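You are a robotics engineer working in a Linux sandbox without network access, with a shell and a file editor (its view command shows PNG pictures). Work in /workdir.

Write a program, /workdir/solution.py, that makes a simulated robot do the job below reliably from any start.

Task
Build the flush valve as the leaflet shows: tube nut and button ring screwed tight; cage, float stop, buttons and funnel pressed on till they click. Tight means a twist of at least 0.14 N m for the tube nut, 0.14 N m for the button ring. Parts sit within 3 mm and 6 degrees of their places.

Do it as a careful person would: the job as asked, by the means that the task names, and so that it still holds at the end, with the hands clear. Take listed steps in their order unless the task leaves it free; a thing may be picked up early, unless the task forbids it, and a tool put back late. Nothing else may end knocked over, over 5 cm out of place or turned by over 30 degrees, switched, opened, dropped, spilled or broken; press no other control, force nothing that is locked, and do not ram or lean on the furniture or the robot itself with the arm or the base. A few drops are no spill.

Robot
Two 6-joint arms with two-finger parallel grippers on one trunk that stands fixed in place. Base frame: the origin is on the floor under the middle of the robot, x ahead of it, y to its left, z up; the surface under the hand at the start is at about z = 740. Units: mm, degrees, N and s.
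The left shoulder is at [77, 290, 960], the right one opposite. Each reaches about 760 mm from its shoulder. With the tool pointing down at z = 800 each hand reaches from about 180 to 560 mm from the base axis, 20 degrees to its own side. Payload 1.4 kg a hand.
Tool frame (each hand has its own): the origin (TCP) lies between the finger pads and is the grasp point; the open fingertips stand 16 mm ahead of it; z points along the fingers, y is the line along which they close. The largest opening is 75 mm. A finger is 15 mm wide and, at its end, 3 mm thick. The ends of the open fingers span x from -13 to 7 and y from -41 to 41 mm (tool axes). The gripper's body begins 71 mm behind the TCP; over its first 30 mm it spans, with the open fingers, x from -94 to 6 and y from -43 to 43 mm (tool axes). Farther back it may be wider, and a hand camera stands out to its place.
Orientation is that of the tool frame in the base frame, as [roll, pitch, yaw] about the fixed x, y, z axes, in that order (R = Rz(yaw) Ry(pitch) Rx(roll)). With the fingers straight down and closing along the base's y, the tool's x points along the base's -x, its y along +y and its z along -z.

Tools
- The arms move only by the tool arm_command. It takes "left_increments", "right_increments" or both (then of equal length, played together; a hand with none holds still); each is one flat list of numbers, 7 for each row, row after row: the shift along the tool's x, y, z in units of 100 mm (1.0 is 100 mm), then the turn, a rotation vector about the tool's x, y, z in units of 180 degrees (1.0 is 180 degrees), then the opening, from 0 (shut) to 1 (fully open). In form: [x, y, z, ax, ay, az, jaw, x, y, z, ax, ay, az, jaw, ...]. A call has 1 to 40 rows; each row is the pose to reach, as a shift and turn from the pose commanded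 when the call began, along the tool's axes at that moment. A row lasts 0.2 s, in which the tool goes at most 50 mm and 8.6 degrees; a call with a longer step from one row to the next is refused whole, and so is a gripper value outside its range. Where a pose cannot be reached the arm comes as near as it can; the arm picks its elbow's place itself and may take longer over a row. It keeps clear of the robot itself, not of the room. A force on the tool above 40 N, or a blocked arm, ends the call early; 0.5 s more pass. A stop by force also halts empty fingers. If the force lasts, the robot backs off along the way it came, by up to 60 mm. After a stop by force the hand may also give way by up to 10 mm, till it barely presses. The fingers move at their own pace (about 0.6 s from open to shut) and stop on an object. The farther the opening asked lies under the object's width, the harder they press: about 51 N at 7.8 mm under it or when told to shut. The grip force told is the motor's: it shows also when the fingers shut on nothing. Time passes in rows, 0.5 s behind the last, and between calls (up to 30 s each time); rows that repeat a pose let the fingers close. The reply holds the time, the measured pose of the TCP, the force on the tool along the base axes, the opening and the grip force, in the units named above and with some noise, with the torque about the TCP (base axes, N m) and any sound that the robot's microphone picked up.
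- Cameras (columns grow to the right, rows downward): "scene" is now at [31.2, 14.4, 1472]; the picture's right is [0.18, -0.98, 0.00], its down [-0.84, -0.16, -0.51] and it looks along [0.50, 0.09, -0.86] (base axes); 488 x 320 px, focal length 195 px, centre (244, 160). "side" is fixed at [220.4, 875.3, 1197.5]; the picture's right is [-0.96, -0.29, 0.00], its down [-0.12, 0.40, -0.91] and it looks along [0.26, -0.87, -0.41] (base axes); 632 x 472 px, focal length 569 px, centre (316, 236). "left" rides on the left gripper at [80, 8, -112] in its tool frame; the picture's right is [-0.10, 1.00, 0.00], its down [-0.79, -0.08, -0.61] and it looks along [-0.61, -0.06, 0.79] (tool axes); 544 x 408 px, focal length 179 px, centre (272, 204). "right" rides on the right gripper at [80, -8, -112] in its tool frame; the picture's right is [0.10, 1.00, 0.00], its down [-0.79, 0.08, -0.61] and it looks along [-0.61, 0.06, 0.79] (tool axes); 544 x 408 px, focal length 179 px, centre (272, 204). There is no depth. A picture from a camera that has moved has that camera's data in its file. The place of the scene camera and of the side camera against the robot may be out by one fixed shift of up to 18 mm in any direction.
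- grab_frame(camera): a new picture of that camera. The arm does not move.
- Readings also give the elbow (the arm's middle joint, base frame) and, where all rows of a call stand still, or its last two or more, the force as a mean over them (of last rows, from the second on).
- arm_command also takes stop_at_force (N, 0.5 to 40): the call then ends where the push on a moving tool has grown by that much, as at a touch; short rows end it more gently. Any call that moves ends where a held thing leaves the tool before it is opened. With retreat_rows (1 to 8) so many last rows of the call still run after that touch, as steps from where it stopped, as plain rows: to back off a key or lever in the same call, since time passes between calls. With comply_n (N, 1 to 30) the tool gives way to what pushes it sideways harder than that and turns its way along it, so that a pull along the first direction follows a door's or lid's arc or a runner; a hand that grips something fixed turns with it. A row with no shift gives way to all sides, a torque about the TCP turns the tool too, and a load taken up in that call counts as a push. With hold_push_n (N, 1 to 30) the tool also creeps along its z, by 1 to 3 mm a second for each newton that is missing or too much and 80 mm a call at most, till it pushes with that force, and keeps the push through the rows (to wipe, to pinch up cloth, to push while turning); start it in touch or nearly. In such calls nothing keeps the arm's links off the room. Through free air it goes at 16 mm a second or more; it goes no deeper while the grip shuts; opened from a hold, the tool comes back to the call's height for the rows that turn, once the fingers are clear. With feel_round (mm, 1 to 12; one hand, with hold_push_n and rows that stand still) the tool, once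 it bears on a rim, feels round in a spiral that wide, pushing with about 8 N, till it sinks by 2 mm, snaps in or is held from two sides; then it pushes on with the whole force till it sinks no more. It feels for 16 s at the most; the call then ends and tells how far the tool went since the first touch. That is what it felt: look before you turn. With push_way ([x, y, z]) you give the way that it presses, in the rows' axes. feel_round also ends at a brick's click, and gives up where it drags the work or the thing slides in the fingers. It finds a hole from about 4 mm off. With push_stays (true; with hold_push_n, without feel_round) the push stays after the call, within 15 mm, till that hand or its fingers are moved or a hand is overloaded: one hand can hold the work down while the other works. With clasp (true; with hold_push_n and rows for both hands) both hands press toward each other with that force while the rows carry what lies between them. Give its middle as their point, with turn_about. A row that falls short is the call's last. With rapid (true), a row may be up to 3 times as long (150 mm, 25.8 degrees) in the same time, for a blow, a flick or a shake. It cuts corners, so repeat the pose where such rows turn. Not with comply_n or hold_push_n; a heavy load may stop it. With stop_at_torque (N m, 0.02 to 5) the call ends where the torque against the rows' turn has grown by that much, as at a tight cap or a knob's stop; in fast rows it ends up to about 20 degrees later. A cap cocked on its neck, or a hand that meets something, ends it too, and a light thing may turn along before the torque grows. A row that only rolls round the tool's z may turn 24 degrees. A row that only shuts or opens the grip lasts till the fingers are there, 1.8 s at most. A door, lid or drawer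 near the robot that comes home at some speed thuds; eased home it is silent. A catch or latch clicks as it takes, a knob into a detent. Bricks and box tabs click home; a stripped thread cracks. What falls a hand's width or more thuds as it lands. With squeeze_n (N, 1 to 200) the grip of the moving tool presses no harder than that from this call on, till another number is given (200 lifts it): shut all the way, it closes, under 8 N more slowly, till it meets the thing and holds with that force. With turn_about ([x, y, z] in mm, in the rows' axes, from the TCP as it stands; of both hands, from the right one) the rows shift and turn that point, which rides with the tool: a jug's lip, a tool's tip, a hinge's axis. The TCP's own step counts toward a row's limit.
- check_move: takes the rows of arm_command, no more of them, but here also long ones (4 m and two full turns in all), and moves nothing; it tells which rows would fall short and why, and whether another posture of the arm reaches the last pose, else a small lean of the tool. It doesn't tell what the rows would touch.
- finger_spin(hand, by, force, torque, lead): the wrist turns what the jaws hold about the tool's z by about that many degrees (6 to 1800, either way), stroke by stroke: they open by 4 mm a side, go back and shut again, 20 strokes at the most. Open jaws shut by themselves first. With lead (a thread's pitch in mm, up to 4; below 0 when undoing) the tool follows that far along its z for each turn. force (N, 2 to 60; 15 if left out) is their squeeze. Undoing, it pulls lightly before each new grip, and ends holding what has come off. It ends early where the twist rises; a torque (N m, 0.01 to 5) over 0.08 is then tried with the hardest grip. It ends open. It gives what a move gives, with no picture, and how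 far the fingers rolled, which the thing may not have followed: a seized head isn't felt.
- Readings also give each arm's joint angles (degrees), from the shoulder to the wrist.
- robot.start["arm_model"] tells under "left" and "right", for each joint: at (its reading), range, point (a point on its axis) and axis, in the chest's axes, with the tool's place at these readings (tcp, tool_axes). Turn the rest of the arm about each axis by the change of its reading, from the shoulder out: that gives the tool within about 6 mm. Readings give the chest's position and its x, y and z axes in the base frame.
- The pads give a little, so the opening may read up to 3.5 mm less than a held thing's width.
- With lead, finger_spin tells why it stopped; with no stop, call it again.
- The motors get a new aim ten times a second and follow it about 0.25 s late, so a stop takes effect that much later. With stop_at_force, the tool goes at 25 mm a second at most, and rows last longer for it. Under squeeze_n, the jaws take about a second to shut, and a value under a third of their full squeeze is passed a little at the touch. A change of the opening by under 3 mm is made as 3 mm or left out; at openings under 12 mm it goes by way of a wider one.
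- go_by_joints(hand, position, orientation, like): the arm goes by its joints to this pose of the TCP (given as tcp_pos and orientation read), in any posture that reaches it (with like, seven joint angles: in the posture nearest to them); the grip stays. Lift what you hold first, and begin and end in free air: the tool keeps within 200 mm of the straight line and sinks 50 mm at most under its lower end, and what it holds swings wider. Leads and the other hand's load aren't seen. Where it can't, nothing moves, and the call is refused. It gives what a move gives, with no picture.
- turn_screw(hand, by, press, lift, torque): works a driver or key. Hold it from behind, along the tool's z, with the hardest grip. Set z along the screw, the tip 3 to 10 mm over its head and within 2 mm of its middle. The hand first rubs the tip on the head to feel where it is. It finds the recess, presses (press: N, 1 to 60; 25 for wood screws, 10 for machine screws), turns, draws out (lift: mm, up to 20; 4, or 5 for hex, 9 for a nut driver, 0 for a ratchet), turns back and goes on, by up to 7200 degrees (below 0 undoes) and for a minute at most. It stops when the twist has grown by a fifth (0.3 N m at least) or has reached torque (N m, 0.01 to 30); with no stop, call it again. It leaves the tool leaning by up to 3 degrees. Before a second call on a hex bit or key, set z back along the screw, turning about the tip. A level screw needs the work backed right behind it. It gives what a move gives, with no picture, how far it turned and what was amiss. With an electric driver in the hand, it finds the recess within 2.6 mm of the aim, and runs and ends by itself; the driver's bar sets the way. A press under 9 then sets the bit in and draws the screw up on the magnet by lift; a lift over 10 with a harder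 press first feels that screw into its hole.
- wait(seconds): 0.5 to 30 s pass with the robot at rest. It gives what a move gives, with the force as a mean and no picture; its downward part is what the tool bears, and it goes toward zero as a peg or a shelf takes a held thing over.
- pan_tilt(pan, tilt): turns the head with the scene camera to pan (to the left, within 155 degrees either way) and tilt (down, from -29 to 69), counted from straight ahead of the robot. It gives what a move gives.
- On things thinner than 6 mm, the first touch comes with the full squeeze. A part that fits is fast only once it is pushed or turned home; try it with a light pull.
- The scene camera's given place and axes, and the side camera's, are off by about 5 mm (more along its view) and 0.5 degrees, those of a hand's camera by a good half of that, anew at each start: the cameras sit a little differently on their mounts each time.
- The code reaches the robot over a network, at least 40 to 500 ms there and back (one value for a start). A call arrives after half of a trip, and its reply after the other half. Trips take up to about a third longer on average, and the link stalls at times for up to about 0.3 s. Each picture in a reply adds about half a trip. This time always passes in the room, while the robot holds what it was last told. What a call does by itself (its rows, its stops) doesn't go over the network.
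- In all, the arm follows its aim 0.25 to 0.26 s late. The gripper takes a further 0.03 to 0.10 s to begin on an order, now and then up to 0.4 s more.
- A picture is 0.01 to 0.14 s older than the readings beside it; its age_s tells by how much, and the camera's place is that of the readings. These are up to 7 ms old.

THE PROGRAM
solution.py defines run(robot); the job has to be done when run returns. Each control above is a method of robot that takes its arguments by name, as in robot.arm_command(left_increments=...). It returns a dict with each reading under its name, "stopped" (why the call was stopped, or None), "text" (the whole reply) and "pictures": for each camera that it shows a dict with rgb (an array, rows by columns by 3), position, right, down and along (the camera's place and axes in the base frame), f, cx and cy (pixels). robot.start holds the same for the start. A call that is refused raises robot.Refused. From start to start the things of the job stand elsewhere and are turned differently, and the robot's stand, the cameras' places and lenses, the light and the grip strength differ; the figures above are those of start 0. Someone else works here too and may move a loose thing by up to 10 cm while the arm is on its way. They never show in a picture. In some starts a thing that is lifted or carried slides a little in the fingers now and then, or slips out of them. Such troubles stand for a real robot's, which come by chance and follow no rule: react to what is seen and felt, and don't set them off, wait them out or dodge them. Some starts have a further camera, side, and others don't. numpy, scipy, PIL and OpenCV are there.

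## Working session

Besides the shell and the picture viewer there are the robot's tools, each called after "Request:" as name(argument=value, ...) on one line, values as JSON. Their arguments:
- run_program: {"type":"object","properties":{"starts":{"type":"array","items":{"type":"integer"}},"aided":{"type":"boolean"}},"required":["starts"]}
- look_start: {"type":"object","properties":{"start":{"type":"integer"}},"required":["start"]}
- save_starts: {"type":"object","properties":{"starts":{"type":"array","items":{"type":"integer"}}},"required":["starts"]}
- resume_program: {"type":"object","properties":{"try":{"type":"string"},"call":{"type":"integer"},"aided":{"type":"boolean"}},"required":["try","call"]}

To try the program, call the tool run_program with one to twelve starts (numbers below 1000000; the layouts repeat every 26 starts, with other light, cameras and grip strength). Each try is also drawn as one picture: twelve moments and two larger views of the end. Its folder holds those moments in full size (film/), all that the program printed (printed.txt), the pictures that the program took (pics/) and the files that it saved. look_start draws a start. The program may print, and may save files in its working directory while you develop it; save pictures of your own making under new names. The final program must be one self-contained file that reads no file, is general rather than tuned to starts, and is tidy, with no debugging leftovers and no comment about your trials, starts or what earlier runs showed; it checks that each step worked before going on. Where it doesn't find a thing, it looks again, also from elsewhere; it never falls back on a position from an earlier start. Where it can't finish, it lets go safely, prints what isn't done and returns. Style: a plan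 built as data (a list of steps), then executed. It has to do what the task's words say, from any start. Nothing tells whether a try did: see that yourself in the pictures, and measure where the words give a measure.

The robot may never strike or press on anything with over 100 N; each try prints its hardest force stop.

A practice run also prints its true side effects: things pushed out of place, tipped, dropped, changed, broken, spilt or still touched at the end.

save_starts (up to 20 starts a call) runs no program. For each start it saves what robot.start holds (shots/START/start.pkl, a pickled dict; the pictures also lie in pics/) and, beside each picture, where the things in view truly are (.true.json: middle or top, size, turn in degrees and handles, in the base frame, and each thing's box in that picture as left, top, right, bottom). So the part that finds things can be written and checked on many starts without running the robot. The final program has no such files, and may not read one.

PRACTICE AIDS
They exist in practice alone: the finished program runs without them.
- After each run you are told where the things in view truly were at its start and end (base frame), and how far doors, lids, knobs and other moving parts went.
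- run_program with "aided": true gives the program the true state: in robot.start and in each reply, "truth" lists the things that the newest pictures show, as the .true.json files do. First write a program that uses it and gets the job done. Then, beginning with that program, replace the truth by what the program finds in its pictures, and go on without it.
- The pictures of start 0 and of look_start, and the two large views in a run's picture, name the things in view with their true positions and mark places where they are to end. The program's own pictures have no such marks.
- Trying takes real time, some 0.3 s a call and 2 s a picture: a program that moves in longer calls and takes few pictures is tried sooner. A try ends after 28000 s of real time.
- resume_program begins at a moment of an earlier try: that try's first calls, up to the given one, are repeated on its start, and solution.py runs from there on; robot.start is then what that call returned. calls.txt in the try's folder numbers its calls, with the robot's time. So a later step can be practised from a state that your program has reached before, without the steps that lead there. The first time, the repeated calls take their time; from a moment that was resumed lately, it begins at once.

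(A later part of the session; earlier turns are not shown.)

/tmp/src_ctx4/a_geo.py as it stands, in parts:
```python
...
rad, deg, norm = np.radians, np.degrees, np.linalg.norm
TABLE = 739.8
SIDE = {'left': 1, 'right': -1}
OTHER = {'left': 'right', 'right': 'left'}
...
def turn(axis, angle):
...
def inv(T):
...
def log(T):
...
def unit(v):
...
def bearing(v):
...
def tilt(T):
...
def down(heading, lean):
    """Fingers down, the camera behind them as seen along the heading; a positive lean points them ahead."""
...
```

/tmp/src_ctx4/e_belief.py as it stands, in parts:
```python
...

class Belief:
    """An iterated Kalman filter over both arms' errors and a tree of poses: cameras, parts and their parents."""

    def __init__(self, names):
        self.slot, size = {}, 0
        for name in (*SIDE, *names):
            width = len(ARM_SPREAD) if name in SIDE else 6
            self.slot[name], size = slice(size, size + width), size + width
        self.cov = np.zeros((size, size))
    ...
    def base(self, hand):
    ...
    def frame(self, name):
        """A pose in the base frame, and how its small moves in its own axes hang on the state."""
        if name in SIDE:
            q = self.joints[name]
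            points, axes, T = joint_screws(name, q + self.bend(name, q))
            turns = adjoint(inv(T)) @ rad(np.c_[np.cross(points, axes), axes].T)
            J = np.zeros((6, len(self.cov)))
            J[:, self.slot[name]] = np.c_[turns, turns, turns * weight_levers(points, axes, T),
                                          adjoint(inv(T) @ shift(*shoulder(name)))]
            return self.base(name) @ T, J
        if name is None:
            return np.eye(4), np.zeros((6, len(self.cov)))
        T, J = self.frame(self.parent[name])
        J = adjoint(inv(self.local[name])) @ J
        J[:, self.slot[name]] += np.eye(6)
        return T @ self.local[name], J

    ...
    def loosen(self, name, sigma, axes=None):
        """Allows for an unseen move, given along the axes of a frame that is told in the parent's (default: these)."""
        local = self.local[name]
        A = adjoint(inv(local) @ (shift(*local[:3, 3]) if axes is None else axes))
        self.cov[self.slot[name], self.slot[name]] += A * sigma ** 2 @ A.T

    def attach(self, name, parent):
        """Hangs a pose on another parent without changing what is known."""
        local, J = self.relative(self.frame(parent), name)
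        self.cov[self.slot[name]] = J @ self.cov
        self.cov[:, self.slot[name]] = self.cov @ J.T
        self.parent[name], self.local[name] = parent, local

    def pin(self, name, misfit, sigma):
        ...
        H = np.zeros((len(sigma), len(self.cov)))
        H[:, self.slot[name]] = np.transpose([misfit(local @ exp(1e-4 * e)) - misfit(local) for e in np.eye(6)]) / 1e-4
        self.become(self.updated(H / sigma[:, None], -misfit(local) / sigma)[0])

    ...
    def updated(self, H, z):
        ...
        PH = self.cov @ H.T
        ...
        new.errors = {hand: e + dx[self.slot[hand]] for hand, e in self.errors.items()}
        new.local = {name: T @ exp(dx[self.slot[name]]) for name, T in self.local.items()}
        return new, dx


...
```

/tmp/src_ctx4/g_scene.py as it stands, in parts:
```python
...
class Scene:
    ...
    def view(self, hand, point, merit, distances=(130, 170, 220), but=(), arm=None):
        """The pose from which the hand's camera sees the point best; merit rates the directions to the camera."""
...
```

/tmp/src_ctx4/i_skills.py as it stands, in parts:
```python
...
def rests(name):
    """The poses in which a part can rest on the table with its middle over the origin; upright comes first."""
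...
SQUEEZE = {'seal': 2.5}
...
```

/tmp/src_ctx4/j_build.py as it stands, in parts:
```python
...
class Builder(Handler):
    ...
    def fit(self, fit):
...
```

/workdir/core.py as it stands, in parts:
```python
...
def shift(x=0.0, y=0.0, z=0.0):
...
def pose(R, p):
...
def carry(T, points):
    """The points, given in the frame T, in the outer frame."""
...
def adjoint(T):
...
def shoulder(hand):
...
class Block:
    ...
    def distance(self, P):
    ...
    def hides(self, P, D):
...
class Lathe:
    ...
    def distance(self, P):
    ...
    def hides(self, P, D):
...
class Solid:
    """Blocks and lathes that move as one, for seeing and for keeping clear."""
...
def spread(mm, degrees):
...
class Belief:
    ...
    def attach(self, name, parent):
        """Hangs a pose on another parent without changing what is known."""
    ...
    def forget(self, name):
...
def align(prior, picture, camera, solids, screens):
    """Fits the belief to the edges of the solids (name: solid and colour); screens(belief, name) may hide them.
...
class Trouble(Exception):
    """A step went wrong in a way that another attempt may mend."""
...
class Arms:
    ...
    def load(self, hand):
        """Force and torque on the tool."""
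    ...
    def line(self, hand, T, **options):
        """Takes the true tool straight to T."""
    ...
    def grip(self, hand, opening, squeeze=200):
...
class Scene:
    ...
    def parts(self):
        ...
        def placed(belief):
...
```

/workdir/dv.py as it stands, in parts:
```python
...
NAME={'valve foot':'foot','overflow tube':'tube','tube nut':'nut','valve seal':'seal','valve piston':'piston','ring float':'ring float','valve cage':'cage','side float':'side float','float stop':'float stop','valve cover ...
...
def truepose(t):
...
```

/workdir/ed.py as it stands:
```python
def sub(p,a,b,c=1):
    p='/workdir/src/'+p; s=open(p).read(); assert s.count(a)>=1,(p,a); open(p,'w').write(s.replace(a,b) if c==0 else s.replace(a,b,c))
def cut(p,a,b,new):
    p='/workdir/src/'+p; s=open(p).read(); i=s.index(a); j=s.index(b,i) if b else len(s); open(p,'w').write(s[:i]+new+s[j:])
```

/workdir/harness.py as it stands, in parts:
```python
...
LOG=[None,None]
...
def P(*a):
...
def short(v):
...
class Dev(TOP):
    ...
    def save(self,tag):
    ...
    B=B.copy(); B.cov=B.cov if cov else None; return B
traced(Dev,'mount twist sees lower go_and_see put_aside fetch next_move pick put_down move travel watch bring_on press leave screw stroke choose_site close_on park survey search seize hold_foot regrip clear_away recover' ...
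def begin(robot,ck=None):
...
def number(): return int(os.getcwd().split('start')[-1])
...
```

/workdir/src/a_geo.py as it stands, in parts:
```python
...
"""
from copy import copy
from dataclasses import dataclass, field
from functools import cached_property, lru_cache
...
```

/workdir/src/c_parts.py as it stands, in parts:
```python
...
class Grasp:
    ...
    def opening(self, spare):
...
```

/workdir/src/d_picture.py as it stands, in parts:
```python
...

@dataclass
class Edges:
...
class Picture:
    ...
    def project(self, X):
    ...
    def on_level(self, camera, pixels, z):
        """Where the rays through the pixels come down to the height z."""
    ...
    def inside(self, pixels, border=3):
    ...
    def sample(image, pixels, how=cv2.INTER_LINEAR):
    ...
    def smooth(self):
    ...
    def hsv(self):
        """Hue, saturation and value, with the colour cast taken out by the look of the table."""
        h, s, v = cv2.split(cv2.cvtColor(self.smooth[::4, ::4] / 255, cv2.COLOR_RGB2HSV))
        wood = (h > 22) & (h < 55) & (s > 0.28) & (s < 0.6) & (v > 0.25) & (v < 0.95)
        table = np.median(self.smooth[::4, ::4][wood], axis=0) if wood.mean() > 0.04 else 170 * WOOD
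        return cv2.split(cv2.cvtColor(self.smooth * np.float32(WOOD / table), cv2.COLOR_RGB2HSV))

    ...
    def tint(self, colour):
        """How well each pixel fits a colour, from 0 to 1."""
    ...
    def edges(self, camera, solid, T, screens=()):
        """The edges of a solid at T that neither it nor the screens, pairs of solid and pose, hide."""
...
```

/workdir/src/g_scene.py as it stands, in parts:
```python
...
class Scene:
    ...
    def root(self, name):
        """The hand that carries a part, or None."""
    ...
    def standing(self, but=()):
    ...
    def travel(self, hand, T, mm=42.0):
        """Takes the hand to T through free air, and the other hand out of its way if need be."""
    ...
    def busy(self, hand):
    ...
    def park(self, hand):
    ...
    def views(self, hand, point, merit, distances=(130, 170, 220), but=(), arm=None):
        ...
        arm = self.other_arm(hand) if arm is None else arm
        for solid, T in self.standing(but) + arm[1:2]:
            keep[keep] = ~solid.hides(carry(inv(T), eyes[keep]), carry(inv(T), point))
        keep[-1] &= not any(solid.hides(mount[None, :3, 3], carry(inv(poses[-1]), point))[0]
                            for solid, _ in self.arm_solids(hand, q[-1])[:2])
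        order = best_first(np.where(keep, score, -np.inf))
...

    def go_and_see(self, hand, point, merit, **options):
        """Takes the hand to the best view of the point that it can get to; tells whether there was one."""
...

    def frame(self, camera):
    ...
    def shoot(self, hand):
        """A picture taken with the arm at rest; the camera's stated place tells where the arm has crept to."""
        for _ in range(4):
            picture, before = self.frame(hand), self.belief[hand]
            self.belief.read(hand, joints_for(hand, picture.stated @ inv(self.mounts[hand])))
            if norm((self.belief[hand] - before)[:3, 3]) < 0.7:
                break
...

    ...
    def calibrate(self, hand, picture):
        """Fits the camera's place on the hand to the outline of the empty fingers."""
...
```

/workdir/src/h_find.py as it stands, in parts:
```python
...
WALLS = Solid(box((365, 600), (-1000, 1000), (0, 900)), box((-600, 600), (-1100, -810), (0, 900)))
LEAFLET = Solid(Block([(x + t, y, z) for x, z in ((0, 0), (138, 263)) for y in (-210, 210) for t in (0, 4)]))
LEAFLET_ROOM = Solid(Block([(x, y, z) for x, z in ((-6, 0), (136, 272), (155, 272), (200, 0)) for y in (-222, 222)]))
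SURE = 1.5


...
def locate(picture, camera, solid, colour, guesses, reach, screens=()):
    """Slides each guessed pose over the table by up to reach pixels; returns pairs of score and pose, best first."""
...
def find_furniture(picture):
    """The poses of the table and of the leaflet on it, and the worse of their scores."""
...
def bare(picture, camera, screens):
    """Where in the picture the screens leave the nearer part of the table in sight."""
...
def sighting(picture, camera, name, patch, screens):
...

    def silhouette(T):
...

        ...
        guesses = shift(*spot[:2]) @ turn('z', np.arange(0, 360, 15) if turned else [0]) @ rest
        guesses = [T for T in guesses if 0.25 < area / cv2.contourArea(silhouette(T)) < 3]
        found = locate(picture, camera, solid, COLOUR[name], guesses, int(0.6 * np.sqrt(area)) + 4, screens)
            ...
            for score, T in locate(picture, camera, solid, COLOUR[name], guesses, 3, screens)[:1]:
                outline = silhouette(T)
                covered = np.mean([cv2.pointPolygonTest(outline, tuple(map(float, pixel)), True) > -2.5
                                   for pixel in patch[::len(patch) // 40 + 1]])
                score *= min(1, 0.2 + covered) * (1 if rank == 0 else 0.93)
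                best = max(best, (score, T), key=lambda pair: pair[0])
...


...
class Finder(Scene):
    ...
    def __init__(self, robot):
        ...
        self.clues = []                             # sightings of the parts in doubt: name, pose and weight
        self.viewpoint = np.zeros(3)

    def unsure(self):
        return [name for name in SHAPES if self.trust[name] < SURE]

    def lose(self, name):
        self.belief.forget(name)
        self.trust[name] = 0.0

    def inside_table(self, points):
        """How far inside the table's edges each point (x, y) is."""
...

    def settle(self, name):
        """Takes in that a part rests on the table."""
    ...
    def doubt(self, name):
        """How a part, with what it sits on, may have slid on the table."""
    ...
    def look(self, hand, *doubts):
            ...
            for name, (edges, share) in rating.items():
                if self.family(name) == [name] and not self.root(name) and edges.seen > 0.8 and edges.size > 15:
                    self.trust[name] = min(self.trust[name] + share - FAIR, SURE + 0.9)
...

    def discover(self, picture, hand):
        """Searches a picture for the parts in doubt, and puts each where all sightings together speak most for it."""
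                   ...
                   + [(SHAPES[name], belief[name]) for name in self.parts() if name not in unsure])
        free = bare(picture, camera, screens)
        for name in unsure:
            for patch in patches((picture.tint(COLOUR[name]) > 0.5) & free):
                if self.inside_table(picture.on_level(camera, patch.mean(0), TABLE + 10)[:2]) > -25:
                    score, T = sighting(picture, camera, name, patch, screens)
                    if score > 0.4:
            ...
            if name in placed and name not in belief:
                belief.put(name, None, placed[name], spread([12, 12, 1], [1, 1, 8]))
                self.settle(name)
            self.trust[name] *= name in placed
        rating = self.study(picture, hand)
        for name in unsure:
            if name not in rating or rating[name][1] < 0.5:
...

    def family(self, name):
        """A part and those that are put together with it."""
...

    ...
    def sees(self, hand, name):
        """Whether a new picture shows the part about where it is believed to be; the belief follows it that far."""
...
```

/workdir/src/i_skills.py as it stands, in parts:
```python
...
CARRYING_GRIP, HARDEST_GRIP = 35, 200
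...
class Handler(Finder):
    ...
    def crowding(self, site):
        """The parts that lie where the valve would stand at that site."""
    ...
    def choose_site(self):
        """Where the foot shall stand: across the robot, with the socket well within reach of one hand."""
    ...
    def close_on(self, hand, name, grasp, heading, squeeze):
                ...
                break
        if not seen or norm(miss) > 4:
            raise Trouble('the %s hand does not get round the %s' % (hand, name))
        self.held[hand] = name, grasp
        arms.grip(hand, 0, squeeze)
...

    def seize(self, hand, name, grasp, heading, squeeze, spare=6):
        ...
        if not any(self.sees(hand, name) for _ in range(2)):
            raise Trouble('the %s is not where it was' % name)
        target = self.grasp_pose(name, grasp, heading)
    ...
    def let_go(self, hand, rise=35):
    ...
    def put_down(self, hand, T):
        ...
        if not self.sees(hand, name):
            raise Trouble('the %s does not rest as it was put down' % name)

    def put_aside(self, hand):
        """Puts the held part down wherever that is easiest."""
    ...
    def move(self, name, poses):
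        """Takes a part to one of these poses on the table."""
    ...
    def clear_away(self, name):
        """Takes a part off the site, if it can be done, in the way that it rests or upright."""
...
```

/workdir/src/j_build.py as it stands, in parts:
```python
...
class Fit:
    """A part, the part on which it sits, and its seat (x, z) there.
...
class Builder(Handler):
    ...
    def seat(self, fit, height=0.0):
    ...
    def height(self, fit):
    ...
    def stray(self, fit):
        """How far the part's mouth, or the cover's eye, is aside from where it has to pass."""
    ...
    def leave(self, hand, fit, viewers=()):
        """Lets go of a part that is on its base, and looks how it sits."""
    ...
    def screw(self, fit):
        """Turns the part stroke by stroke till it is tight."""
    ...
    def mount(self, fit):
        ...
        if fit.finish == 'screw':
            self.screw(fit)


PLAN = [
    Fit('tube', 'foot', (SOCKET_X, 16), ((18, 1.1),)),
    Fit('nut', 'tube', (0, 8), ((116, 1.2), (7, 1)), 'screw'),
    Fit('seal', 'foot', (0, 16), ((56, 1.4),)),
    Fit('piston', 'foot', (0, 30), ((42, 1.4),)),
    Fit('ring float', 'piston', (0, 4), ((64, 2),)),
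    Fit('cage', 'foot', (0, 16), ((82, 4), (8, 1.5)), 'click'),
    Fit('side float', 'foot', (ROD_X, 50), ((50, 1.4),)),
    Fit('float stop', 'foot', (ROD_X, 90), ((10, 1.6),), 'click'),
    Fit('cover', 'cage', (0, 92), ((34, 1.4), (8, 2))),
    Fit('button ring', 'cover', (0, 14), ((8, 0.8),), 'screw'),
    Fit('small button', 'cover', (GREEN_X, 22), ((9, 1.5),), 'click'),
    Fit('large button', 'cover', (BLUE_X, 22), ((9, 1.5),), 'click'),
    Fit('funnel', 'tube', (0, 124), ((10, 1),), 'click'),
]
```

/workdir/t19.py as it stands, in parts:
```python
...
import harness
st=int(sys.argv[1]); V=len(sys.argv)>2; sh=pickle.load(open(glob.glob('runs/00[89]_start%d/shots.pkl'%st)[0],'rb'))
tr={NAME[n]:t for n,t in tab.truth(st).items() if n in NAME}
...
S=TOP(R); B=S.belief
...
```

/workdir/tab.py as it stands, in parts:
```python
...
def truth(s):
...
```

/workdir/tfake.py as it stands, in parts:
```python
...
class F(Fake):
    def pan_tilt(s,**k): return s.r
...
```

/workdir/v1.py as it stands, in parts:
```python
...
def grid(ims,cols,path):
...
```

```bash
cd /workdir && python3 - <<'EOF'
from ed import *
sub('h_find.py',"""                belief.put(name, None, placed[name], spread([12, 12, 1], [1, 1, 8]))
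""","""                belief.put(name, hand + ' camera', inv(camera) @ placed[name], spread(15, 8))
                belief.attach(name, None)
""")
sub('h_find.py',"(1 if rank == 0 else 0.93)","(1 if rank == 0 else 0.9)")
EOF
python3 -c "import dv"; printf '%s\n' 0 3 8 10 5 6 12 13 14 17 19 23 24 28 | xargs -P2 -I{} python3 t19.py {} | cut -c1-330
```

```text
0 12 pics cpu 38 missing [] unsure [('small button', 1.2), ('funnel', 1.4)] wrong [('foot', 27, 1), ('tube', 41, 0), ('nut', 35, 0), ('seal', 25, 0), ('ring float', 33, 0), ('cover', 42, 2), ('button ring', 41, 0), ('large button', 29, 0), ('small button', 32, 3), ('funnel', 43, 0)] mean err 30.7
3 12 pics cpu 42 missing [] unsure [('float stop', 1.5), ('small button', 1.0)] wrong [('tube', 25, 0), ('cover', 28, 1), ('button ring', 25, 0), ('large button', 28, 0), ('funnel', 26, 0)] mean err 22.9
8 12 pics cpu 43 missing [] unsure [('foot', 1.3), ('small button', 1.1)] wrong [('small button', 19, 20)] mean err 19.1
10 12 pics cpu 44 missing ['cover'] unsure [('foot', 1.2), ('tube', 0.2), ('seal', 1.4), ('cage', 1.5), ('cover', 0.0)] wrong [('foot', 46, 1), ('tube', 432, 89), ('nut', 57, 0), ('seal', 27, 179), ('piston', 52, 0), ('ring float', 53, 0), ('cage', 53, 3), ('side float', 52, 0), ('float stop', 55, 0), ('button ring', 60, 0), ('l
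5 12 pics cpu 35 missing [] unsure [('tube', 0.5)] wrong [('tube', 49, 89)] mean err 10.9
6 12 pics cpu 41 missing [] unsure [('cage', 1.2)] wrong [('foot', 33, 2), ('tube', 40, 0), ('nut', 38, 0), ('seal', 31, 0), ('piston', 35, 0), ('ring float', 35, 0), ('cage', 37, 1), ('side float', 32, 0), ('float stop', 34, 0), ('cover', 44, 1), ('button ring', 36, 0), ('large button', 31, 0), ('small button', 38, 0), ('funnel
12 12 pics cpu 40 missing [] unsure [('seal', 1.0), ('piston', 0.5), ('cage', 0.8), ('side float', 0.9)] wrong [('foot', 29, 1), ('tube', 28, 0), ('nut', 29, 0), ('seal', 33, 0), ('piston', 35, 0), ('ring float', 32, 0), ('cage', 31, 0), ('side float', 32, 0), ('float stop', 32, 0), ('cover', 26, 0), ('button ring', 27, 0), ('la
13 12 pics cpu 39 missing [] unsure [('tube', 1.2), ('small button', 1.5)] wrong [('tube', 28, 0), ('nut', 26, 0), ('cover', 32, 2), ('button ring', 25, 0), ('funnel', 26, 0)] mean err 22.0
14 12 pics cpu 38 missing [] unsure [('cage', 1.5), ('side float', 1.1), ('small button', 1.5), ('funnel', 0.5)] wrong [('funnel', 26, 0)] mean err 22.8
17 12 pics cpu 47 missing [] unsure [('cage', 1.4), ('large button', 0.3)] wrong [('large button', 205, 89)] mean err 25.4
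19 12 pics cpu 40 missing [] unsure [('button ring', 1.1), ('large button', 0.6), ('small button', 1.4)] wrong [] mean err 3.2
23 12 pics cpu 46 missing [] unsure [('foot', 0.3), ('tube', 1.3), ('large button', 0.8), ('small button', 1.5)] wrong [] mean err 21.3
24 12 pics cpu 48 missing [] unsure [('piston', 1.2)] wrong [('cover', 32, 1), ('small button', 27, 0), ('funnel', 27, 0)] mean err 19.5
28 12 pics cpu 45 missing [] unsure [('foot', 0.5), ('nut', 1.1), ('cage', 0.6), ('small button', 1.5)] wrong [] mean err 20.2
```

```bash
cd /workdir && cat >> t19.py <<'EOF'
if V or os.environ.get('E'):
    print('   off',np.median([carry(B[n],SHAPES[n].middle)[:2]-tr[n]['centre'][:2] for n in S.parts()],0))
    for h in SIDE: e=B.errors[h]; print('   ',h,'off',e[OFFSET],'give',e[GIVE],'base',e[BASE][:3],deg(e[BASE][3:]),'cam',B.local[h+' camera'][:3,3])
EOF
printf '%s\n' 10 0 6 19 | E=1 xargs -P2 -I{} python3 t19.py {} | grep -v pics
```

```text
   off [28.72  8.94]
    left off [-2.01  0.51 -0.38 -4.11 -1.27 -2.26] give [ 0.    0.06 -0.02  0.52  0.5   0.  ] base [ 0.4  -8.4  -1.24] [-0.23 -0.76  0.5 ] cam [  78.51   10.58 -108.41]
    right off [ 0.65 -0.29  1.29  0.28  0.82 -8.4 ] give [ 0.    0.49 -0.41  0.36  0.65 -0.  ] base [35.59  7.95 -0.08] [ 0.2  -1.67  0.16] cam [  79.3    -9.5  -110.42]
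   off [25.75 43.41]
    left off [-1.25  1.47 -0.34  1.52  3.8  -1.53] give [ 0.    0.12 -0.22  0.38  0.43 -0.  ] base [14.57 24.12 -1.56] [-0.37 -1.8   0.31] cam [  81.41   11.75 -115.82]
    right off [ 1.12  0.87  0.43  0.46 -2.95 -0.29] give [ 0.    0.11 -0.05  0.54  0.53 -0.  ] base [41.5  23.55  1.43] [ 0.13 -1.21  0.28] cam [  82.61   -8.34 -111.94]
   off [27.16 21.77]
    left off [-1.29  0.44  0.02  2.16  0.35 -2.54] give [ 0.    0.11 -0.02  0.52  0.56  0.  ] base [29.52 10.27 -1.46] [ 0.38 -0.85  0.32] cam [  82.09    5.77 -110.94]
    right off [ 0.63  0.21  0.21 -0.48 -2.46 -0.24] give [0.   0.03 0.09 0.37 0.55 0.  ] base [37.91  8.74 -0.97] [-0.13 -0.82  0.16] cam [  84.48   -6.36 -119.26]
   off [-1.5  -1.67]
    left off [-0.26 -0.4   0.94  1.35  1.05 -2.1 ] give [ 0.    0.26 -0.11  0.53  0.49 -0.  ] base [ 4.15 -6.02 -2.14] [-0.2  -0.92  0.07] cam [  77.7    10.11 -111.57]
    right off [ 0.05 -0.02  0.12 -2.71 -0.77  0.39] give [ 0.    0.12 -0.03  0.41  0.66  0.  ] base [-10.64  -5.01   0.1 ] [ 0.15 -0.75  0.01] cam [  84.85  -10.08 -119.12]
```

```bash
cd /workdir && python3 - <<'EOF'
from ed import *
sub('e_belief.py',"class Belief:",'''def nudged(T, step):
    """A pose shifted along its parent's axes and turned about them where it stands."""
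    return pose(Rotation.from_rotvec(step[3:]).as_matrix() @ T[:3, :3], T[:3, 3] + step[:3])


def own_axes(T):
    """Turns such a step into the pose's own axes."""
    return np.kron(np.eye(2), T[:3, :3].T)


class Belief:''')
sub('e_belief.py',"J[:, self.slot[name]] += np.eye(6)","J[:, self.slot[name]] += own_axes(self.local[name])")
cut('e_belief.py',"        local = self.local[name]\n        A = adjoint","        self.cov[self.slot[name], self.slot[name]] += A","        A = np.eye(6) if axes is None else adjoint(shift(*-self.local[name][:3, 3]) @ axes)\n")
sub('e_belief.py',"        self.cov[self.slot[name]] = J @ self.cov\n","        J = own_axes(local).T @ J\n        self.cov[self.slot[name]] = J @ self.cov\n")
sub('e_belief.py',"misfit(local @ exp(1e-4 * e))","misfit(nudged(local, 1e-4 * e))")
sub('e_belief.py',"{name: T @ exp(dx[self.slot[name]]) for","{name: nudged(T, dx[self.slot[name]]) for")
sub('e_belief.py',"""                                          adjoint(inv(T) @ shift(*shoulder(name)))]
            return self.base(name) @ T, J""","""                                          adjoint(inv(T) @ shift(*shoulder(name))) @ own_axes(self.base(name))]
            return self.base(name) @ T, J""")
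EOF
python3 -c "import dv"; printf '%s\n' 10 0 6 19 12 5 | E=1 xargs -P2 -I{} python3 t19.py {} | cut -c1-250
```

```text
0 12 pics cpu 38 missing [] unsure [('small button', 1.2), ('funnel', 1.3)] wrong [('float stop', 25, 0), ('funnel', 25, 0)] mean err 19.4
   off [  4.42 -16.69]
    left off [ 1.23  0.54  0.06 -4.22 -1.72 -2.31] give [ 0.   -0.02 -0.04  0.71  0.43  0.  ] base [-0.86 -2.53 -0.66] [ 0.17 -0.79 -0.17] cam [  78.52   10.56 -108.41]
    right off [-1.36  0.52 -0.    1.43  0.52 -7.43] give [ 0.    0.11 -0.04  0.59  0.5  -0.  ] base [ 0.86  2.53 -2.78] [-0.28 -1.12 -0.35] cam [  79.44   -9.21 -110.48]
10 12 pics cpu 40 missing ['cover'] unsure [('foot', 1.2), ('tube', 0.5), ('seal', 1.4), ('cover', 0.0)] wrong [('seal', 18, 179)] mean err 13.6
   off [-3.11 12.19]
    left off [-0.19  1.38 -0.85  0.86  3.62 -1.99] give [ 0.    0.1   0.17 -0.2   0.49  0.  ] base [-7.5   0.04  0.89] [-0.13 -1.4   0.01] cam [  81.72   11.64 -115.82]
    right off [ 0.12  0.22  0.41  0.68 -2.93 -0.19] give [0.   0.11 0.07 0.33 0.41 0.  ] base [ 7.5  -0.04 -0.62] [ 0.14 -0.97  0.02] cam [  82.69   -8.33 -111.94]
6 12 pics cpu 43 missing [] unsure [('cage', 1.2), ('cover', 1.5), ('small button', 1.3)] wrong [] mean err 10.0
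   off [-6.51  7.47]
    left off [-0.61  0.42  0.09  2.12  0.3  -2.47] give [0.   0.08 0.03 0.51 0.63 0.  ] base [ 0.03  1.23 -0.96] [ 0.43 -0.85  0.17] cam [  82.12    5.68 -110.96]
    right off [ 0.09  0.3   0.28 -0.61 -2.46 -0.24] give [0.   0.01 0.12 0.42 0.57 0.  ] base [-0.03 -1.23 -0.46] [-0.14 -0.84  0.01] cam [  84.49   -6.35 -119.27]
19 12 pics cpu 44 missing [] unsure [('button ring', 1.1), ('large button', 0.6), ('small button', 1.4)] wrong [] mean err 6.6
   off [2.27 5.36]
    left off [-0.57 -0.47  1.04  1.37  1.   -2.16] give [ 0.    0.25 -0.11  0.55  0.45  0.  ] base [ 6.04 -0.82 -2.36] [-0.19 -0.88  0.15] cam [  77.72   10.05 -111.58]
    right off [ 0.28  0.11  0.06 -2.65 -0.78  0.4 ] give [ 0.    0.1  -0.04  0.46  0.65 -0.  ] base [-6.04  0.82 -0.21] [ 0.14 -0.78  0.07] cam [  84.84  -10.12 -119.1 ]
12 12 pics cpu 39 missing [] unsure [('piston', 0.9), ('cage', 1.0), ('side float', 0.9)] wrong [('piston', 31, 0), ('ring float', 29, 0), ('float stop', 26, 0), ('large button', 27, 0)] mean err 20.6
   off [ 12.61 -14.61]
    left off [ 1.42 -0.09 -0.03 -5.34 -0.41  1.14] give [ 0.    0.1  -0.11  0.49  0.56 -0.  ] base [-6.06 -2.27 -2.14] [-0.08 -0.56 -0.38] cam [  78.59    9.72 -108.77]
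    right off [-1.72  0.18  0.74  1.1   0.76 -2.75] give [ 0.    0.05  0.09  0.51  0.64 -0.  ] base [ 6.06  2.27 -0.02] [-0.05 -0.81 -0.43] cam [  77.61   -8.68 -112.43]
5 12 pics cpu 36 missing [] unsure [('tube', 0.4)] wrong [('tube', 50, 89)] mean err 14.9
   off [-3.56  9.77]
    left off [-1.54  0.59  0.05  1.74 -1.85 -1.72] give [0.   0.07 0.07 0.44 0.57 0.  ] base [-0.61  1.49 -1.54] [-0.07 -1.    0.39] cam [  86.25    8.96 -118.06]
    right off [ 0.53  0.76  0.02 -0.36 -1.04  0.36] give [ 0.    0.13 -0.23  0.56  0.74  0.  ] base [ 0.61 -1.49 -0.52] [-0.07 -1.12  0.12] cam [  80.44  -11.96 -114.58]
```

```bash
cd /workdir && cat > t20.py <<'EOF'
from harness import *
from v1 import grid
st=int(sys.argv[1]); names=sys.argv[2:]; sh=pickle.load(open(glob.glob('runs/00[89]_start%d/shots.pkl'%st)[0],'rb'))
tr={NAME[n]:t for n,t in tab.truth(st).items() if n in NAME}; ims=[]
for n in names:
  k=0
  for x in sh:
    if x['cam']=='scene' or x.get('tag')!='survey': continue
    pic=Picture(x); X=carry(inv(pic.stated),tr[n]['centre']); c=pic.project(X)
    if X[2]>50 and pic.inside(c,25) and norm(X)<480 and k<4:
        k+=1; r=60; x0,y0=np.clip(c-r,0,pic.extent-2*r).astype(int)
        a=pic.rgb[y0:y0+2*r,x0:x0+2*r,::-1].astype(np.uint8); b=np.repeat((255*pic.tint(COLOUR[n])[y0:y0+2*r,x0:x0+2*r,None]).astype(np.uint8),3,2)
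        ims.append(cv2.resize(np.hstack([a[::-1,::-1],b[::-1,::-1]]),(400,200)))
grid(ims,4,'/workdir/v/%s.png'%os.environ.get('O','a'))
EOF
python3 t20.py 10 cover seal tube foot; O=b python3 t20.py 5 tube; O=c python3 t20.py 23 foot 'large button'; O=d python3 t20.py 17 'large button'; python3 -c "
import cv2,numpy as np
cv2.imwrite('v/a.png',np.vstack([cv2.imread('v/%s.png'%k)[:n] for k,n in zip('abcd',(800,200,400,200))]))"
```

```text
(no output)
```

View /workdir/v/a.png

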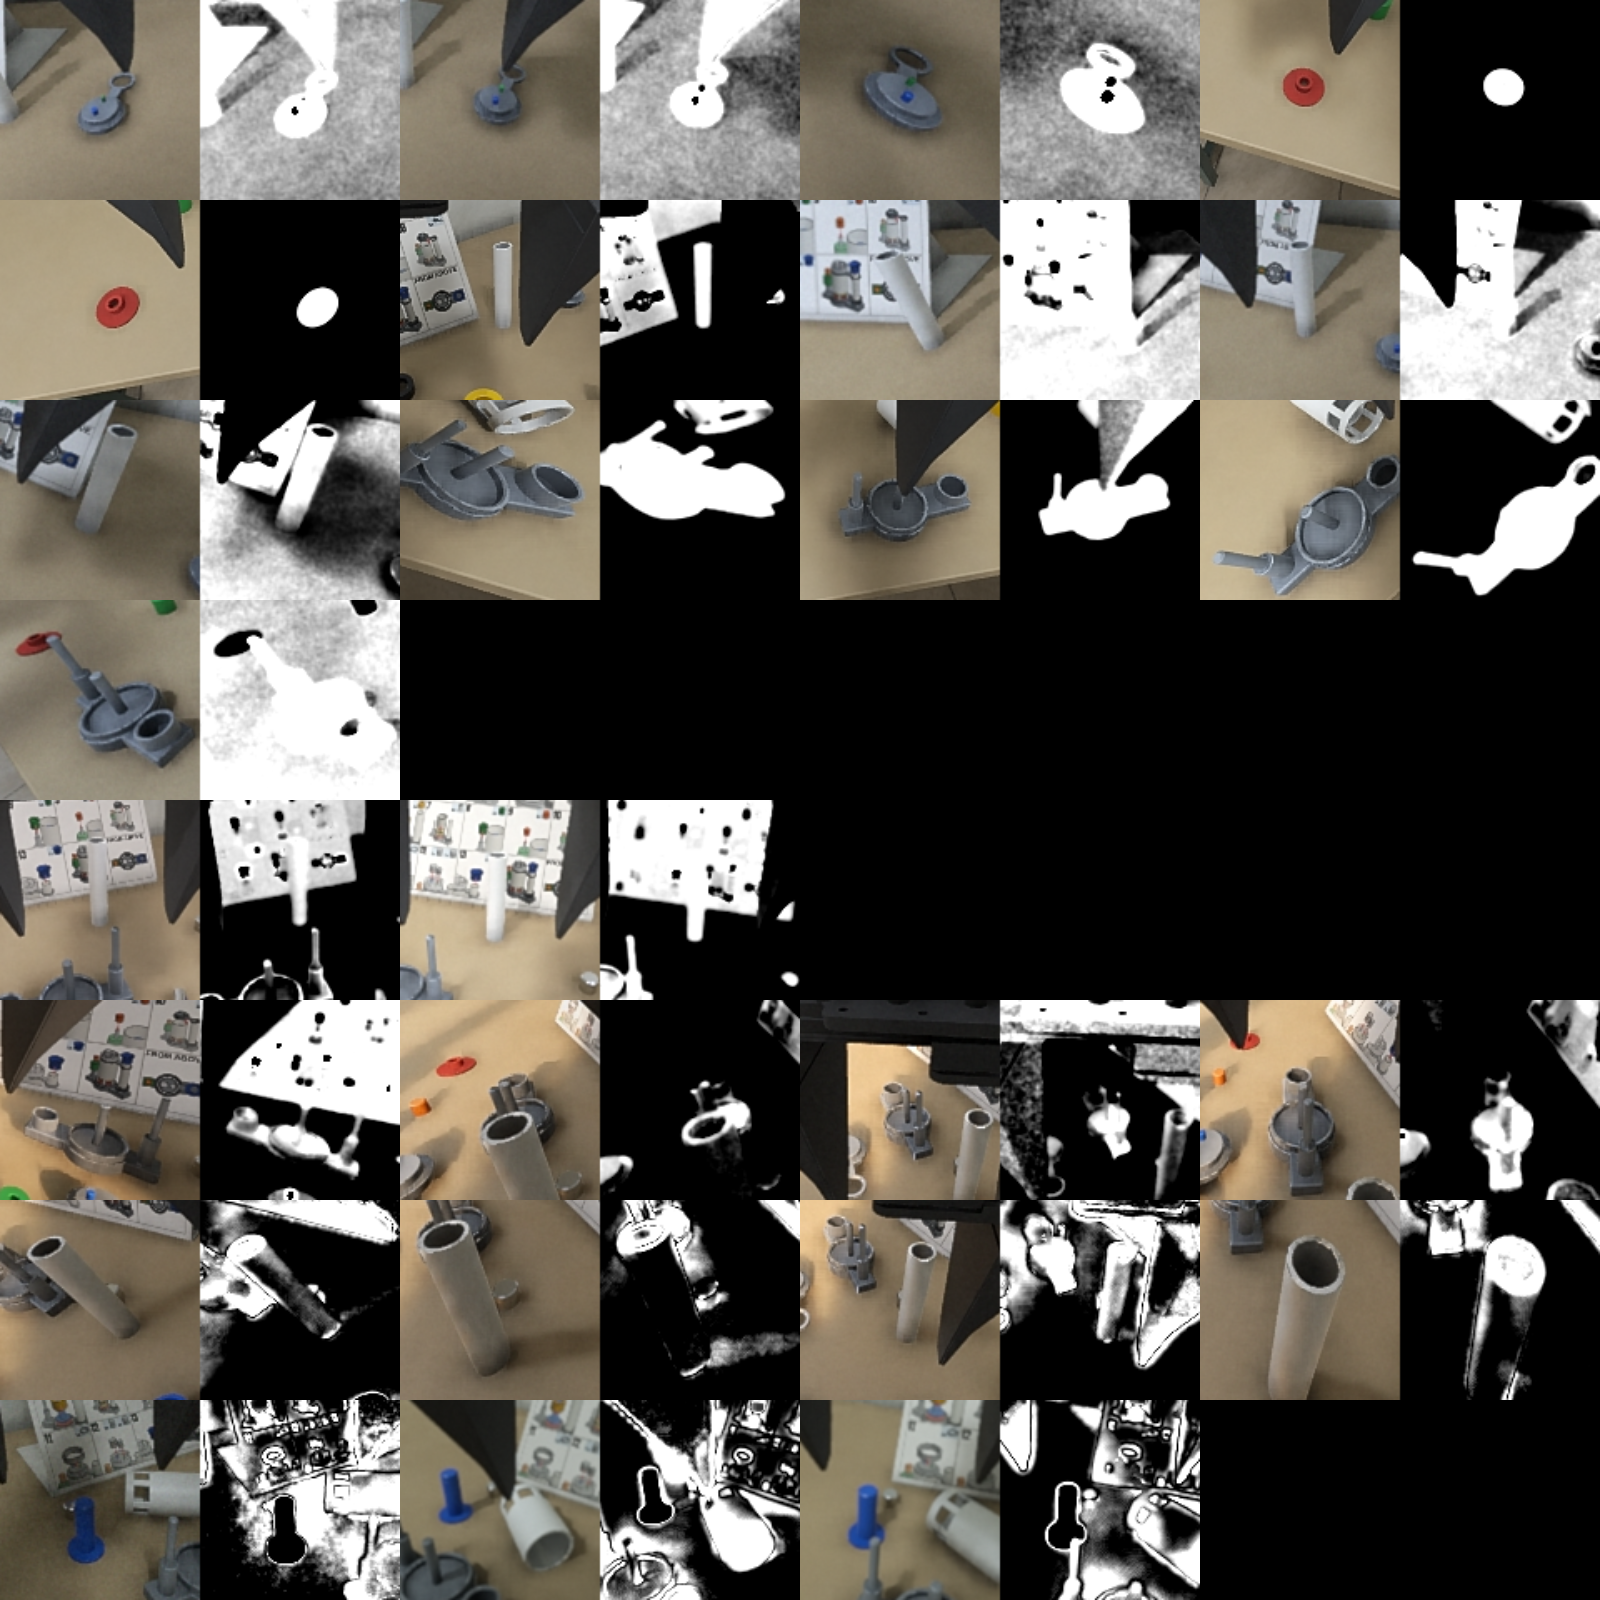

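```bash
cd /workdir && python3 - <<'EOF'
from ed import *
cut('d_picture.py',"        h, s, v = cv2.split(cv2.cvtColor(self.smooth[::4","        table = np.median","""        h, s, v = cv2.split(cv2.cvtColor(self.smooth[::4, ::4] / 255, cv2.COLOR_RGB2HSV))
        x, y, _ = self.on_level(self.stated, np.mgrid[:self.extent[0]:4, :self.extent[1]:4].T, TABLE).transpose(2, 0, 1)
        wood = (abs(h - 40) < 25) & (s > 0.14) & (s < 0.65) & (v > 0.22) & (v < 0.97) & (abs(x - 450) < 180) & (abs(y) < 600)
""")
sub('d_picture.py',"if wood.mean() > 0.04 else","if wood.mean() > 0.01 else")
cut('h_find.py',"        guesses = [T for T in guesses if 0.25","                outline = silhouette(T)","""        guesses = [T for T in guesses if 0.15 < area / cv2.contourArea(silhouette(T)) < 3]
        reach = int(0.7 * solid.radius * picture.focal / norm(spot - camera[:3, 3])) + 4
        for _, T in locate(picture, camera, solid, COLOUR[name], guesses, reach, screens)[:1 + 2 * turned]:
            middle = shift(*carry(T, solid.middle))
            guesses = middle @ turn('z', np.arange(-8, 9, 4) if turned else [0]) @ inv(middle) @ T
            for score, T in locate(picture, camera, solid, COLOUR[name], guesses, 3 + reach // 8, screens)[:1]:
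""")
sub('h_find.py',"(1 if rank == 0 else 0.9)","(1 if rank == 0 else 0.91 if turned else 0.85)")
sub('g_scene.py',"""        for solid, T in self.standing(but) + arm[1:2]:
            keep[keep] = ~solid.hides(carry(inv(T), eyes[keep]), carry(inv(T), point))
""","""        for solid, T in self.standing(but) + arm[1:2]:
            if solid.distance(carry(inv(T), point)) > 0:
                keep[keep] = ~solid.hides(carry(inv(T), eyes[keep]), carry(inv(T), point))
""")
sub('h_find.py',"SURE = 1.5\n","""UNSEEN = Solid(box((150, 900), (-800, 800), (-200, 6)))       # lifted to the height of the parts not yet found
LOOKOUTS = (290, 470, 30, 5), (450, 420, 0, 25), (300, 280, -10, 0), (470, 250, -25, 25), (440, 60, -10, 25), (300, 60, -30, 0)
SPOTS = np.mgrid[200:761:70, -630:631:70, TABLE:TABLE + 1].reshape(3, -1).T
SURE = 1.5
""")
sub('h_find.py',"        self.viewpoint = np.zeros(3)\n","""        self.covered = np.zeros(len(SPOTS))         # how well each spot on the table has been searched
        self.unproven = set()                       # parts that may rest the other way round than believed
        self.viewpoint = np.zeros(3)
""")
cut('h_find.py',"    def unsure(","    def inside_table",'''    def loose(self, name):
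        return name not in self.belief or self.family(name) == [name] and not self.root(name)

    def unsure(self):
        return [name for name in SHAPES if self.trust[name] < SURE and self.loose(name)]

    def lose(self, name):
        """Gives up where a part was; the search for it begins there."""
        self.covered = norm(SPOTS[:, :2] - self.belief[name][:2, 3], axis=1) / 150
        self.belief.forget(name)
        self.trust[name] = 0.0

''')
sub('h_find.py',"if self.family(name) == [name] and not self.root(name) and edges.seen","if self.loose(name) and edges.seen")
sub('h_find.py',"""        free = bare(picture, camera, screens)
""","""        free = bare(picture, camera, screens)
        X = carry(inv(camera), SPOTS)
        pixels = picture.project(X)
        self.covered += picture.inside(pixels, 15) * picture.sample(np.float32(free), pixels) * (250 / norm(X, axis=1)) ** 2
""")
sub('h_find.py',"""                self.settle(name)
""","""                self.settle(name)
                if tilt(placed[name]) > 20:
                    self.unproven.add(name)
""")
sub('h_find.py',"    def family(",'''    def furnish(self, unseen=()):
        """Sets the fixed obstacles, with a lid over the table as high as the tallest of the unseen parts."""
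        heights = [np.ptp(SHAPES[name].corners, axis=0)[[1, 2]].max() for name in unseen]
        self.fixtures = [(UNSEEN, shift(z=TABLE + height)) for height in sorted(heights)[-1:]]
        if self.table is not None:
            self.fixtures += [(WALLS, self.table), (LEAFLET_ROOM, self.leaflet)]

    def survey(self):
        """Finds the furniture with the head's camera and the parts with the hands' cameras."""
        belief = self.belief
        self.furnish(self.unsure())
        for hand in SIDE:
            self.park(hand)
        views = []
        for pan, down_by in ((0, 58), (12, 52), (-12, 52)):
            self.robot.pan_tilt(pan=pan, tilt=down_by)
            picture = self.frame('scene')
            views.append((*find_furniture(picture), picture))
            if views[-1][2] > 0.45:
                break
        self.table, self.leaflet, _, overview = max(views, key=lambda view: view[2])
        for hand, side in SIDE.items():
            for x, y, heading, lean in LOOKOUTS:
                self.furnish(SHAPES)
                with suppress(NoWay):
                    self.travel(hand, shift(x, y * side, 940) @ down(heading * side, lean))
                    self.scan(hand)
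            self.park(hand)
        belief.put('head', None, overview.stated, spread(14, 1.2))
        solids = {name: (SHAPES[name], COLOUR[name]) for name in self.parts()}
        overview.stated = align(belief, overview, 'head', solids, lambda *_: [])[0]['head']
        self.table, self.leaflet, _ = find_furniture(overview)
        self.search()

    def scan(self, hand):
        picture = self.shoot(hand)
        self.calibrate(hand, picture)
        self.discover(picture, hand)

    def approach(self, point, merit, distances, but=()):
        """Takes either hand to where it sees a point; returns that hand, or None."""
        for hand in sorted(SIDE, key=lambda hand: norm(point[:2] - shoulder(hand)[:2])):
            for crowded in (True, False):
                if not self.busy(hand) and self.go_and_see(hand, point, merit, distances=distances, but=but):
                    return hand
                if crowded and norm((self.belief[OTHER[hand]][:3, 3] - point)[:2]) < 250:
                    self.park(OTHER[hand])
        return None

    def search(self):
        """Looks at the parts in doubt from new sides, and over the table for the missing, till all are known."""
        belief, visits = self.belief, dict.fromkeys(SHAPES, 0)
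        for _ in range(36):
            unsure = self.unsure()
            self.furnish(unsure)
            if not unsure:
                break
            name = min(unsure, key=lambda name: visits[name] + 2.5 * (name not in belief))
            visits[name] += 1
            if name in belief and (visits[name] < 4 or visits[name] % 2):
                point = carry(belief[name], SHAPES[name].middle)
            else:
                point = SPOTS[(self.covered + 99 * (self.inside_table(SPOTS[:, :2]) < 0)).argmin()]
                self.covered += 0.7 * (norm(SPOTS - point, axis=1) < 80)
            side = unit(self.random.normal(size=2))
            hand = self.approach(point, lambda way: 0.4 * way[:, :2] @ side - 2 * abs(way[:, 2] - 0.8), (160, 210, 270, 340), unsure)
            if hand:
                self.scan(hand)
            if visits[name] == 3 and self.trust[name] < 0.4 and name in belief:
                self.clues = [clue for clue in self.clues if clue[0] != name]
                belief.forget(name)
        self.furnish()
        if self.unsure():
            raise Trouble('cannot find: ' + ', '.join(self.unsure()))

    def hollowness(self, name, top):
        """How much one end of a knob looks like the one with the bore, or None if it can't be seen."""
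        profile, belief = SHAPES[name].pieces[0].profile, self.belief
        bore, (radius, height) = profile[1, 0], profile.max(0)
        outward = belief[name][:3, 2] * (1 if top else -1)
        hand = self.approach(carry(belief[name], [0, 0, height * top]), lambda way: 3 * (way @ outward).clip(None, 0.85),
                             (130, 160, 200), [name])
        if hand and self.sees(hand, name):
            picture, M = self.shoot(hand), inv(belief[hand + ' camera']) @ belief[name]
            if unit(-M[:3, 3]) @ M[:3, 2] * (1 if top else -1) > 0.4:
                a = np.linspace(0, 2 * np.pi, 24, endpoint=False)
                inner, outer = (picture.sample(picture.rgb, picture.project(carry(
                    M, np.c_[r * np.cos(a), r * np.sin(a), 0 * a + height * top]))) for r in (0.45 * bore, (bore + radius) / 2))
                face = np.median(outer, axis=0)
                return np.median(norm(inner - face, axis=1)) / (norm(face) + 30)
        return None

    def check_ends(self, name):
        """Makes sure, from close by, which way round a part rests."""
        belief = self.belief
        if name in KNOBS:
            up = belief[name][2, 2]
            top, bottom = (self.hollowness(name, end) if up * (1 if end else -1) > -0.5 else None for end in (True, False))
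            top, bottom = (0.12 if value is None else value for value in (top, bottom))
            if top > bottom:
                middle = shift(*SHAPES[name].middle)
                belief.local[name] = belief[name] @ middle @ turn('x', 180) @ inv(middle)
        else:
            self.trust[name] = 0.0
            self.search()
        self.unproven.discard(name)

    def family(''')
sub('a_geo.py',"from copy import copy\n","from contextlib import suppress\nfrom copy import copy\n")
sub('a_geo.py',"dataclass, field","dataclass")
sub('i_skills.py',"""            raise Trouble('the %s is not where it was' % name)""","""            self.trust[name] = 0.0
            raise Trouble('the %s is not where it was' % name)""")
sub('i_skills.py',"""        if not seen or norm(miss) > 4:
""","""        if not seen or norm(miss) > 4:
            self.trust[name] *= seen
""")
sub('i_skills.py',"""            raise Trouble('the %s does not rest as""","""            self.trust[name] = 0.0
            raise Trouble('the %s does not rest as""")
sub('i_skills.py',"""        for _ in range(4):
            hand, grasp, heading, T, last""","""        for _ in range(4):
            if name in self.unproven:
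                self.check_ends(name)
            hand, grasp, heading, T, last""")
cut('j_build.py',"PLAN = [","    Fit('tube'",'''PLAN = [
''')
sub('j_build.py',"""            self.screw(fit)

""",'''            self.screw(fit)
        if fit.finish != 'rest' and fit.part not in self.fast:
            raise Trouble('the %s %s' % (fit.part, 'is not tight' if fit.finish == 'screw' else 'has not clicked'))
        if fit.finish == 'rest' and self.height(fit) > 2.2:
            raise Trouble('the %s sits too high' % fit.part)
        belief.pin(fit.part, lambda T: T[2, 3:] - fit.seat[1], [0.3])

    def prepare(self):
        """Stands the foot where both hands can work on it, with room round it."""
        if self.site is None:
            self.site = self.choose_site()
        for name in self.crowding(self.site):
            self.clear_away(name)
        if (abs(log(inv(self.site) @ self.belief['foot'])) > spread(15, 12)).any():
            self.move('foot', [self.site])

    def free_hands(self, fit=None):
        """Gets rid of what the hands hold: a part that is on its base stays there, another goes back on the table."""
        arms, belief = self.arms, self.belief
        for hand, (name, grasp) in list(self.held.items()):
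            arms.grip(hand, 0, SQUEEZE.get(name, CARRYING_GRIP))
            gone = arms.opening(hand) < grasp.width - 7
            lined_up = fit and fit.part == name and self.stray(fit) < 5
            if belief.parent[name] != hand:
                self.let_go(hand)
                self.trust[name] *= not gone
            elif lined_up and (gone or self.height(fit) < fit.stops[0][0] - 3):
                self.leave(hand, fit)
            elif gone:
                self.lose(name)
                self.unproven.add(name)
                self.let_go(hand)
            else:
                arms.line(hand, shift(z=20) @ belief[hand], mm=10)
                self.put_aside(hand)

    def attempt(self, action, *fit):
        """Tries a step several times; each new try begins with empty hands and a look for what is in doubt."""
        for count in range(6):
            self.whim = 0.5 * min(count, 2)
            try:
                self.free_hands(*fit)
                if count > 1:
                    for hand in SIDE:
                        self.park(hand)
                if self.table is not None:
                    self.search()
                return action(*fit)
            except Trouble as trouble:
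                print('Trouble:', trouble)
        raise Trouble('gave up')

''')
sub('h_find.py',"""        self.table, self.leaflet, _ = find_furniture(overview)
        self.search()
""","""        self.table, self.leaflet, _ = find_furniture(overview)
""")
EOF
sed -i "s/'mount twist sees/'mount twist hollowness check_ends free_hands attempt prepare lose/; s/ go_and_see//" harness.py
cat >> harness.py <<'EOF'
def report(S,start):
    B=S.belief; tr={NAME[n]:t for n,t in tab.truth(start).items() if n in NAME}
    A=np.array([carry(B[n],SHAPES[n].middle)[:2] for n in S.parts()]); Q=np.array([tr[n]['centre'][:2] for n in S.parts()])
    M=cv2.estimateAffinePartial2D(A,Q,method=cv2.LMEDS)[0]; E=norm(A@M[:,:2].T+M[:,2]-Q,axis=1); out=[]
    for n,e in zip(S.parts(),E):
        k=0 if n in KEYED else 2; a=truepose(tr[n])[:3,k]@B[n][:3,k]; a=deg(np.arccos(np.clip(abs(a) if n in REVERSIBLE and n not in KNOBS else a,-1,1)))
        if e>5 or a>12: out.append((n,int(e),int(a)))
    lf=tab.truth(start).get('leaflet'); L=M[:,:2]@carry(S.leaflet,LEAFLET.middle)[:2]+M[:,2]
    return 'WRONG %s missing %s yaw %.1f err %.1f leaflet %s'%(out,[n for n in SHAPES if n not in B],bearing(M[:,0]),E.mean(),(L-lf['centre'][:2]).round() if lf else '')
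import builtins
core.print=lambda *a: (P('PRINT',*a),builtins.print('%.0f'%LOG[1].t,*a))
_scan=Dev.scan
def scan(self,hand):
    _scan(self,hand); P('  unsure',' '.join('%s:%.1f%s'%(n,self.trust[n],'' if n in self.belief else 'X') for n in self.unsure()))
Dev.scan=scan
_ff=core.find_furniture
def ff(p): r=_ff(p); P('furniture',short(r)); return r
core.find_furniture=ff
EOF
cat > exp_survey.py <<'EOF'
import sys; sys.path.insert(0,'/workdir')
from harness import *
def run(robot):
    S=begin(robot); B=S.belief
    try:
        S.survey(); n=S.robot.n; S.search(); P('RESULT',report(S,number()%26),'calls',n,S.robot.n)
        for n in list(S.unproven): S.check_ends(n)
        P('RESULT',report(S,number()%26),S.robot.n); S.save('survey')
    except Exception: S.save('fail'); P(traceback.format_exc()); print(traceback.format_exc()[-200:])
EOF
cp exp_survey.py solution.py; python3 -c "import dv"; printf '%s\n' 10 5 23 3 | xargs -P2 -I{} python3 t19.py {} | cut -c1-250; python3 - <<'EOF'
import tab
for s in (2,28,7,33): print(s,[tab.truth(s)[n]['centre'] for n in ('valve foot','tube nut')], tab.truth(s)['small flush button']['yaw'])
EOF
```

```text
5 12 pics cpu 45 missing [] unsure [('foot', 1.4), ('tube', 0.2), ('cage', 1.5), ('small button', 1.5)] wrong [('tube', 61, 89), ('small button', 13, 46)] mean err 16.3
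10 12 pics cpu 49 missing [] unsure [('tube', 1.2), ('seal', 1.4)] wrong [] mean err 13.9
23 12 pics cpu 48 missing [] unsure [('foot', 0.2), ('tube', 1.0), ('cage', 0.7), ('cover', 1.0), ('large button', 0.6)] wrong [] mean err 5.7
3 12 pics cpu 46 missing [] unsure [('small button', 0.9)] wrong [('tube', 29, 0), ('nut', 25, 0), ('float stop', 26, 0), ('cover', 35, 2), ('button ring', 25, 0), ('large button', 34, 0), ('small button', 17, 89), ('funnel', 29, 0)] mean err 23.9
2 [[501.0, 58.0, 790.0], [522.0, -46.0, 747.0]] -19.0
28 [[501.0, 58.0, 790.0], [522.0, -46.0, 747.0]] -19.0
7 [[547.0, 212.0, 790.0], [318.0, 103.0, 747.0]] 171.0
33 [[547.0, 212.0, 790.0], [318.0, 103.0, 747.0]] 171.0
```

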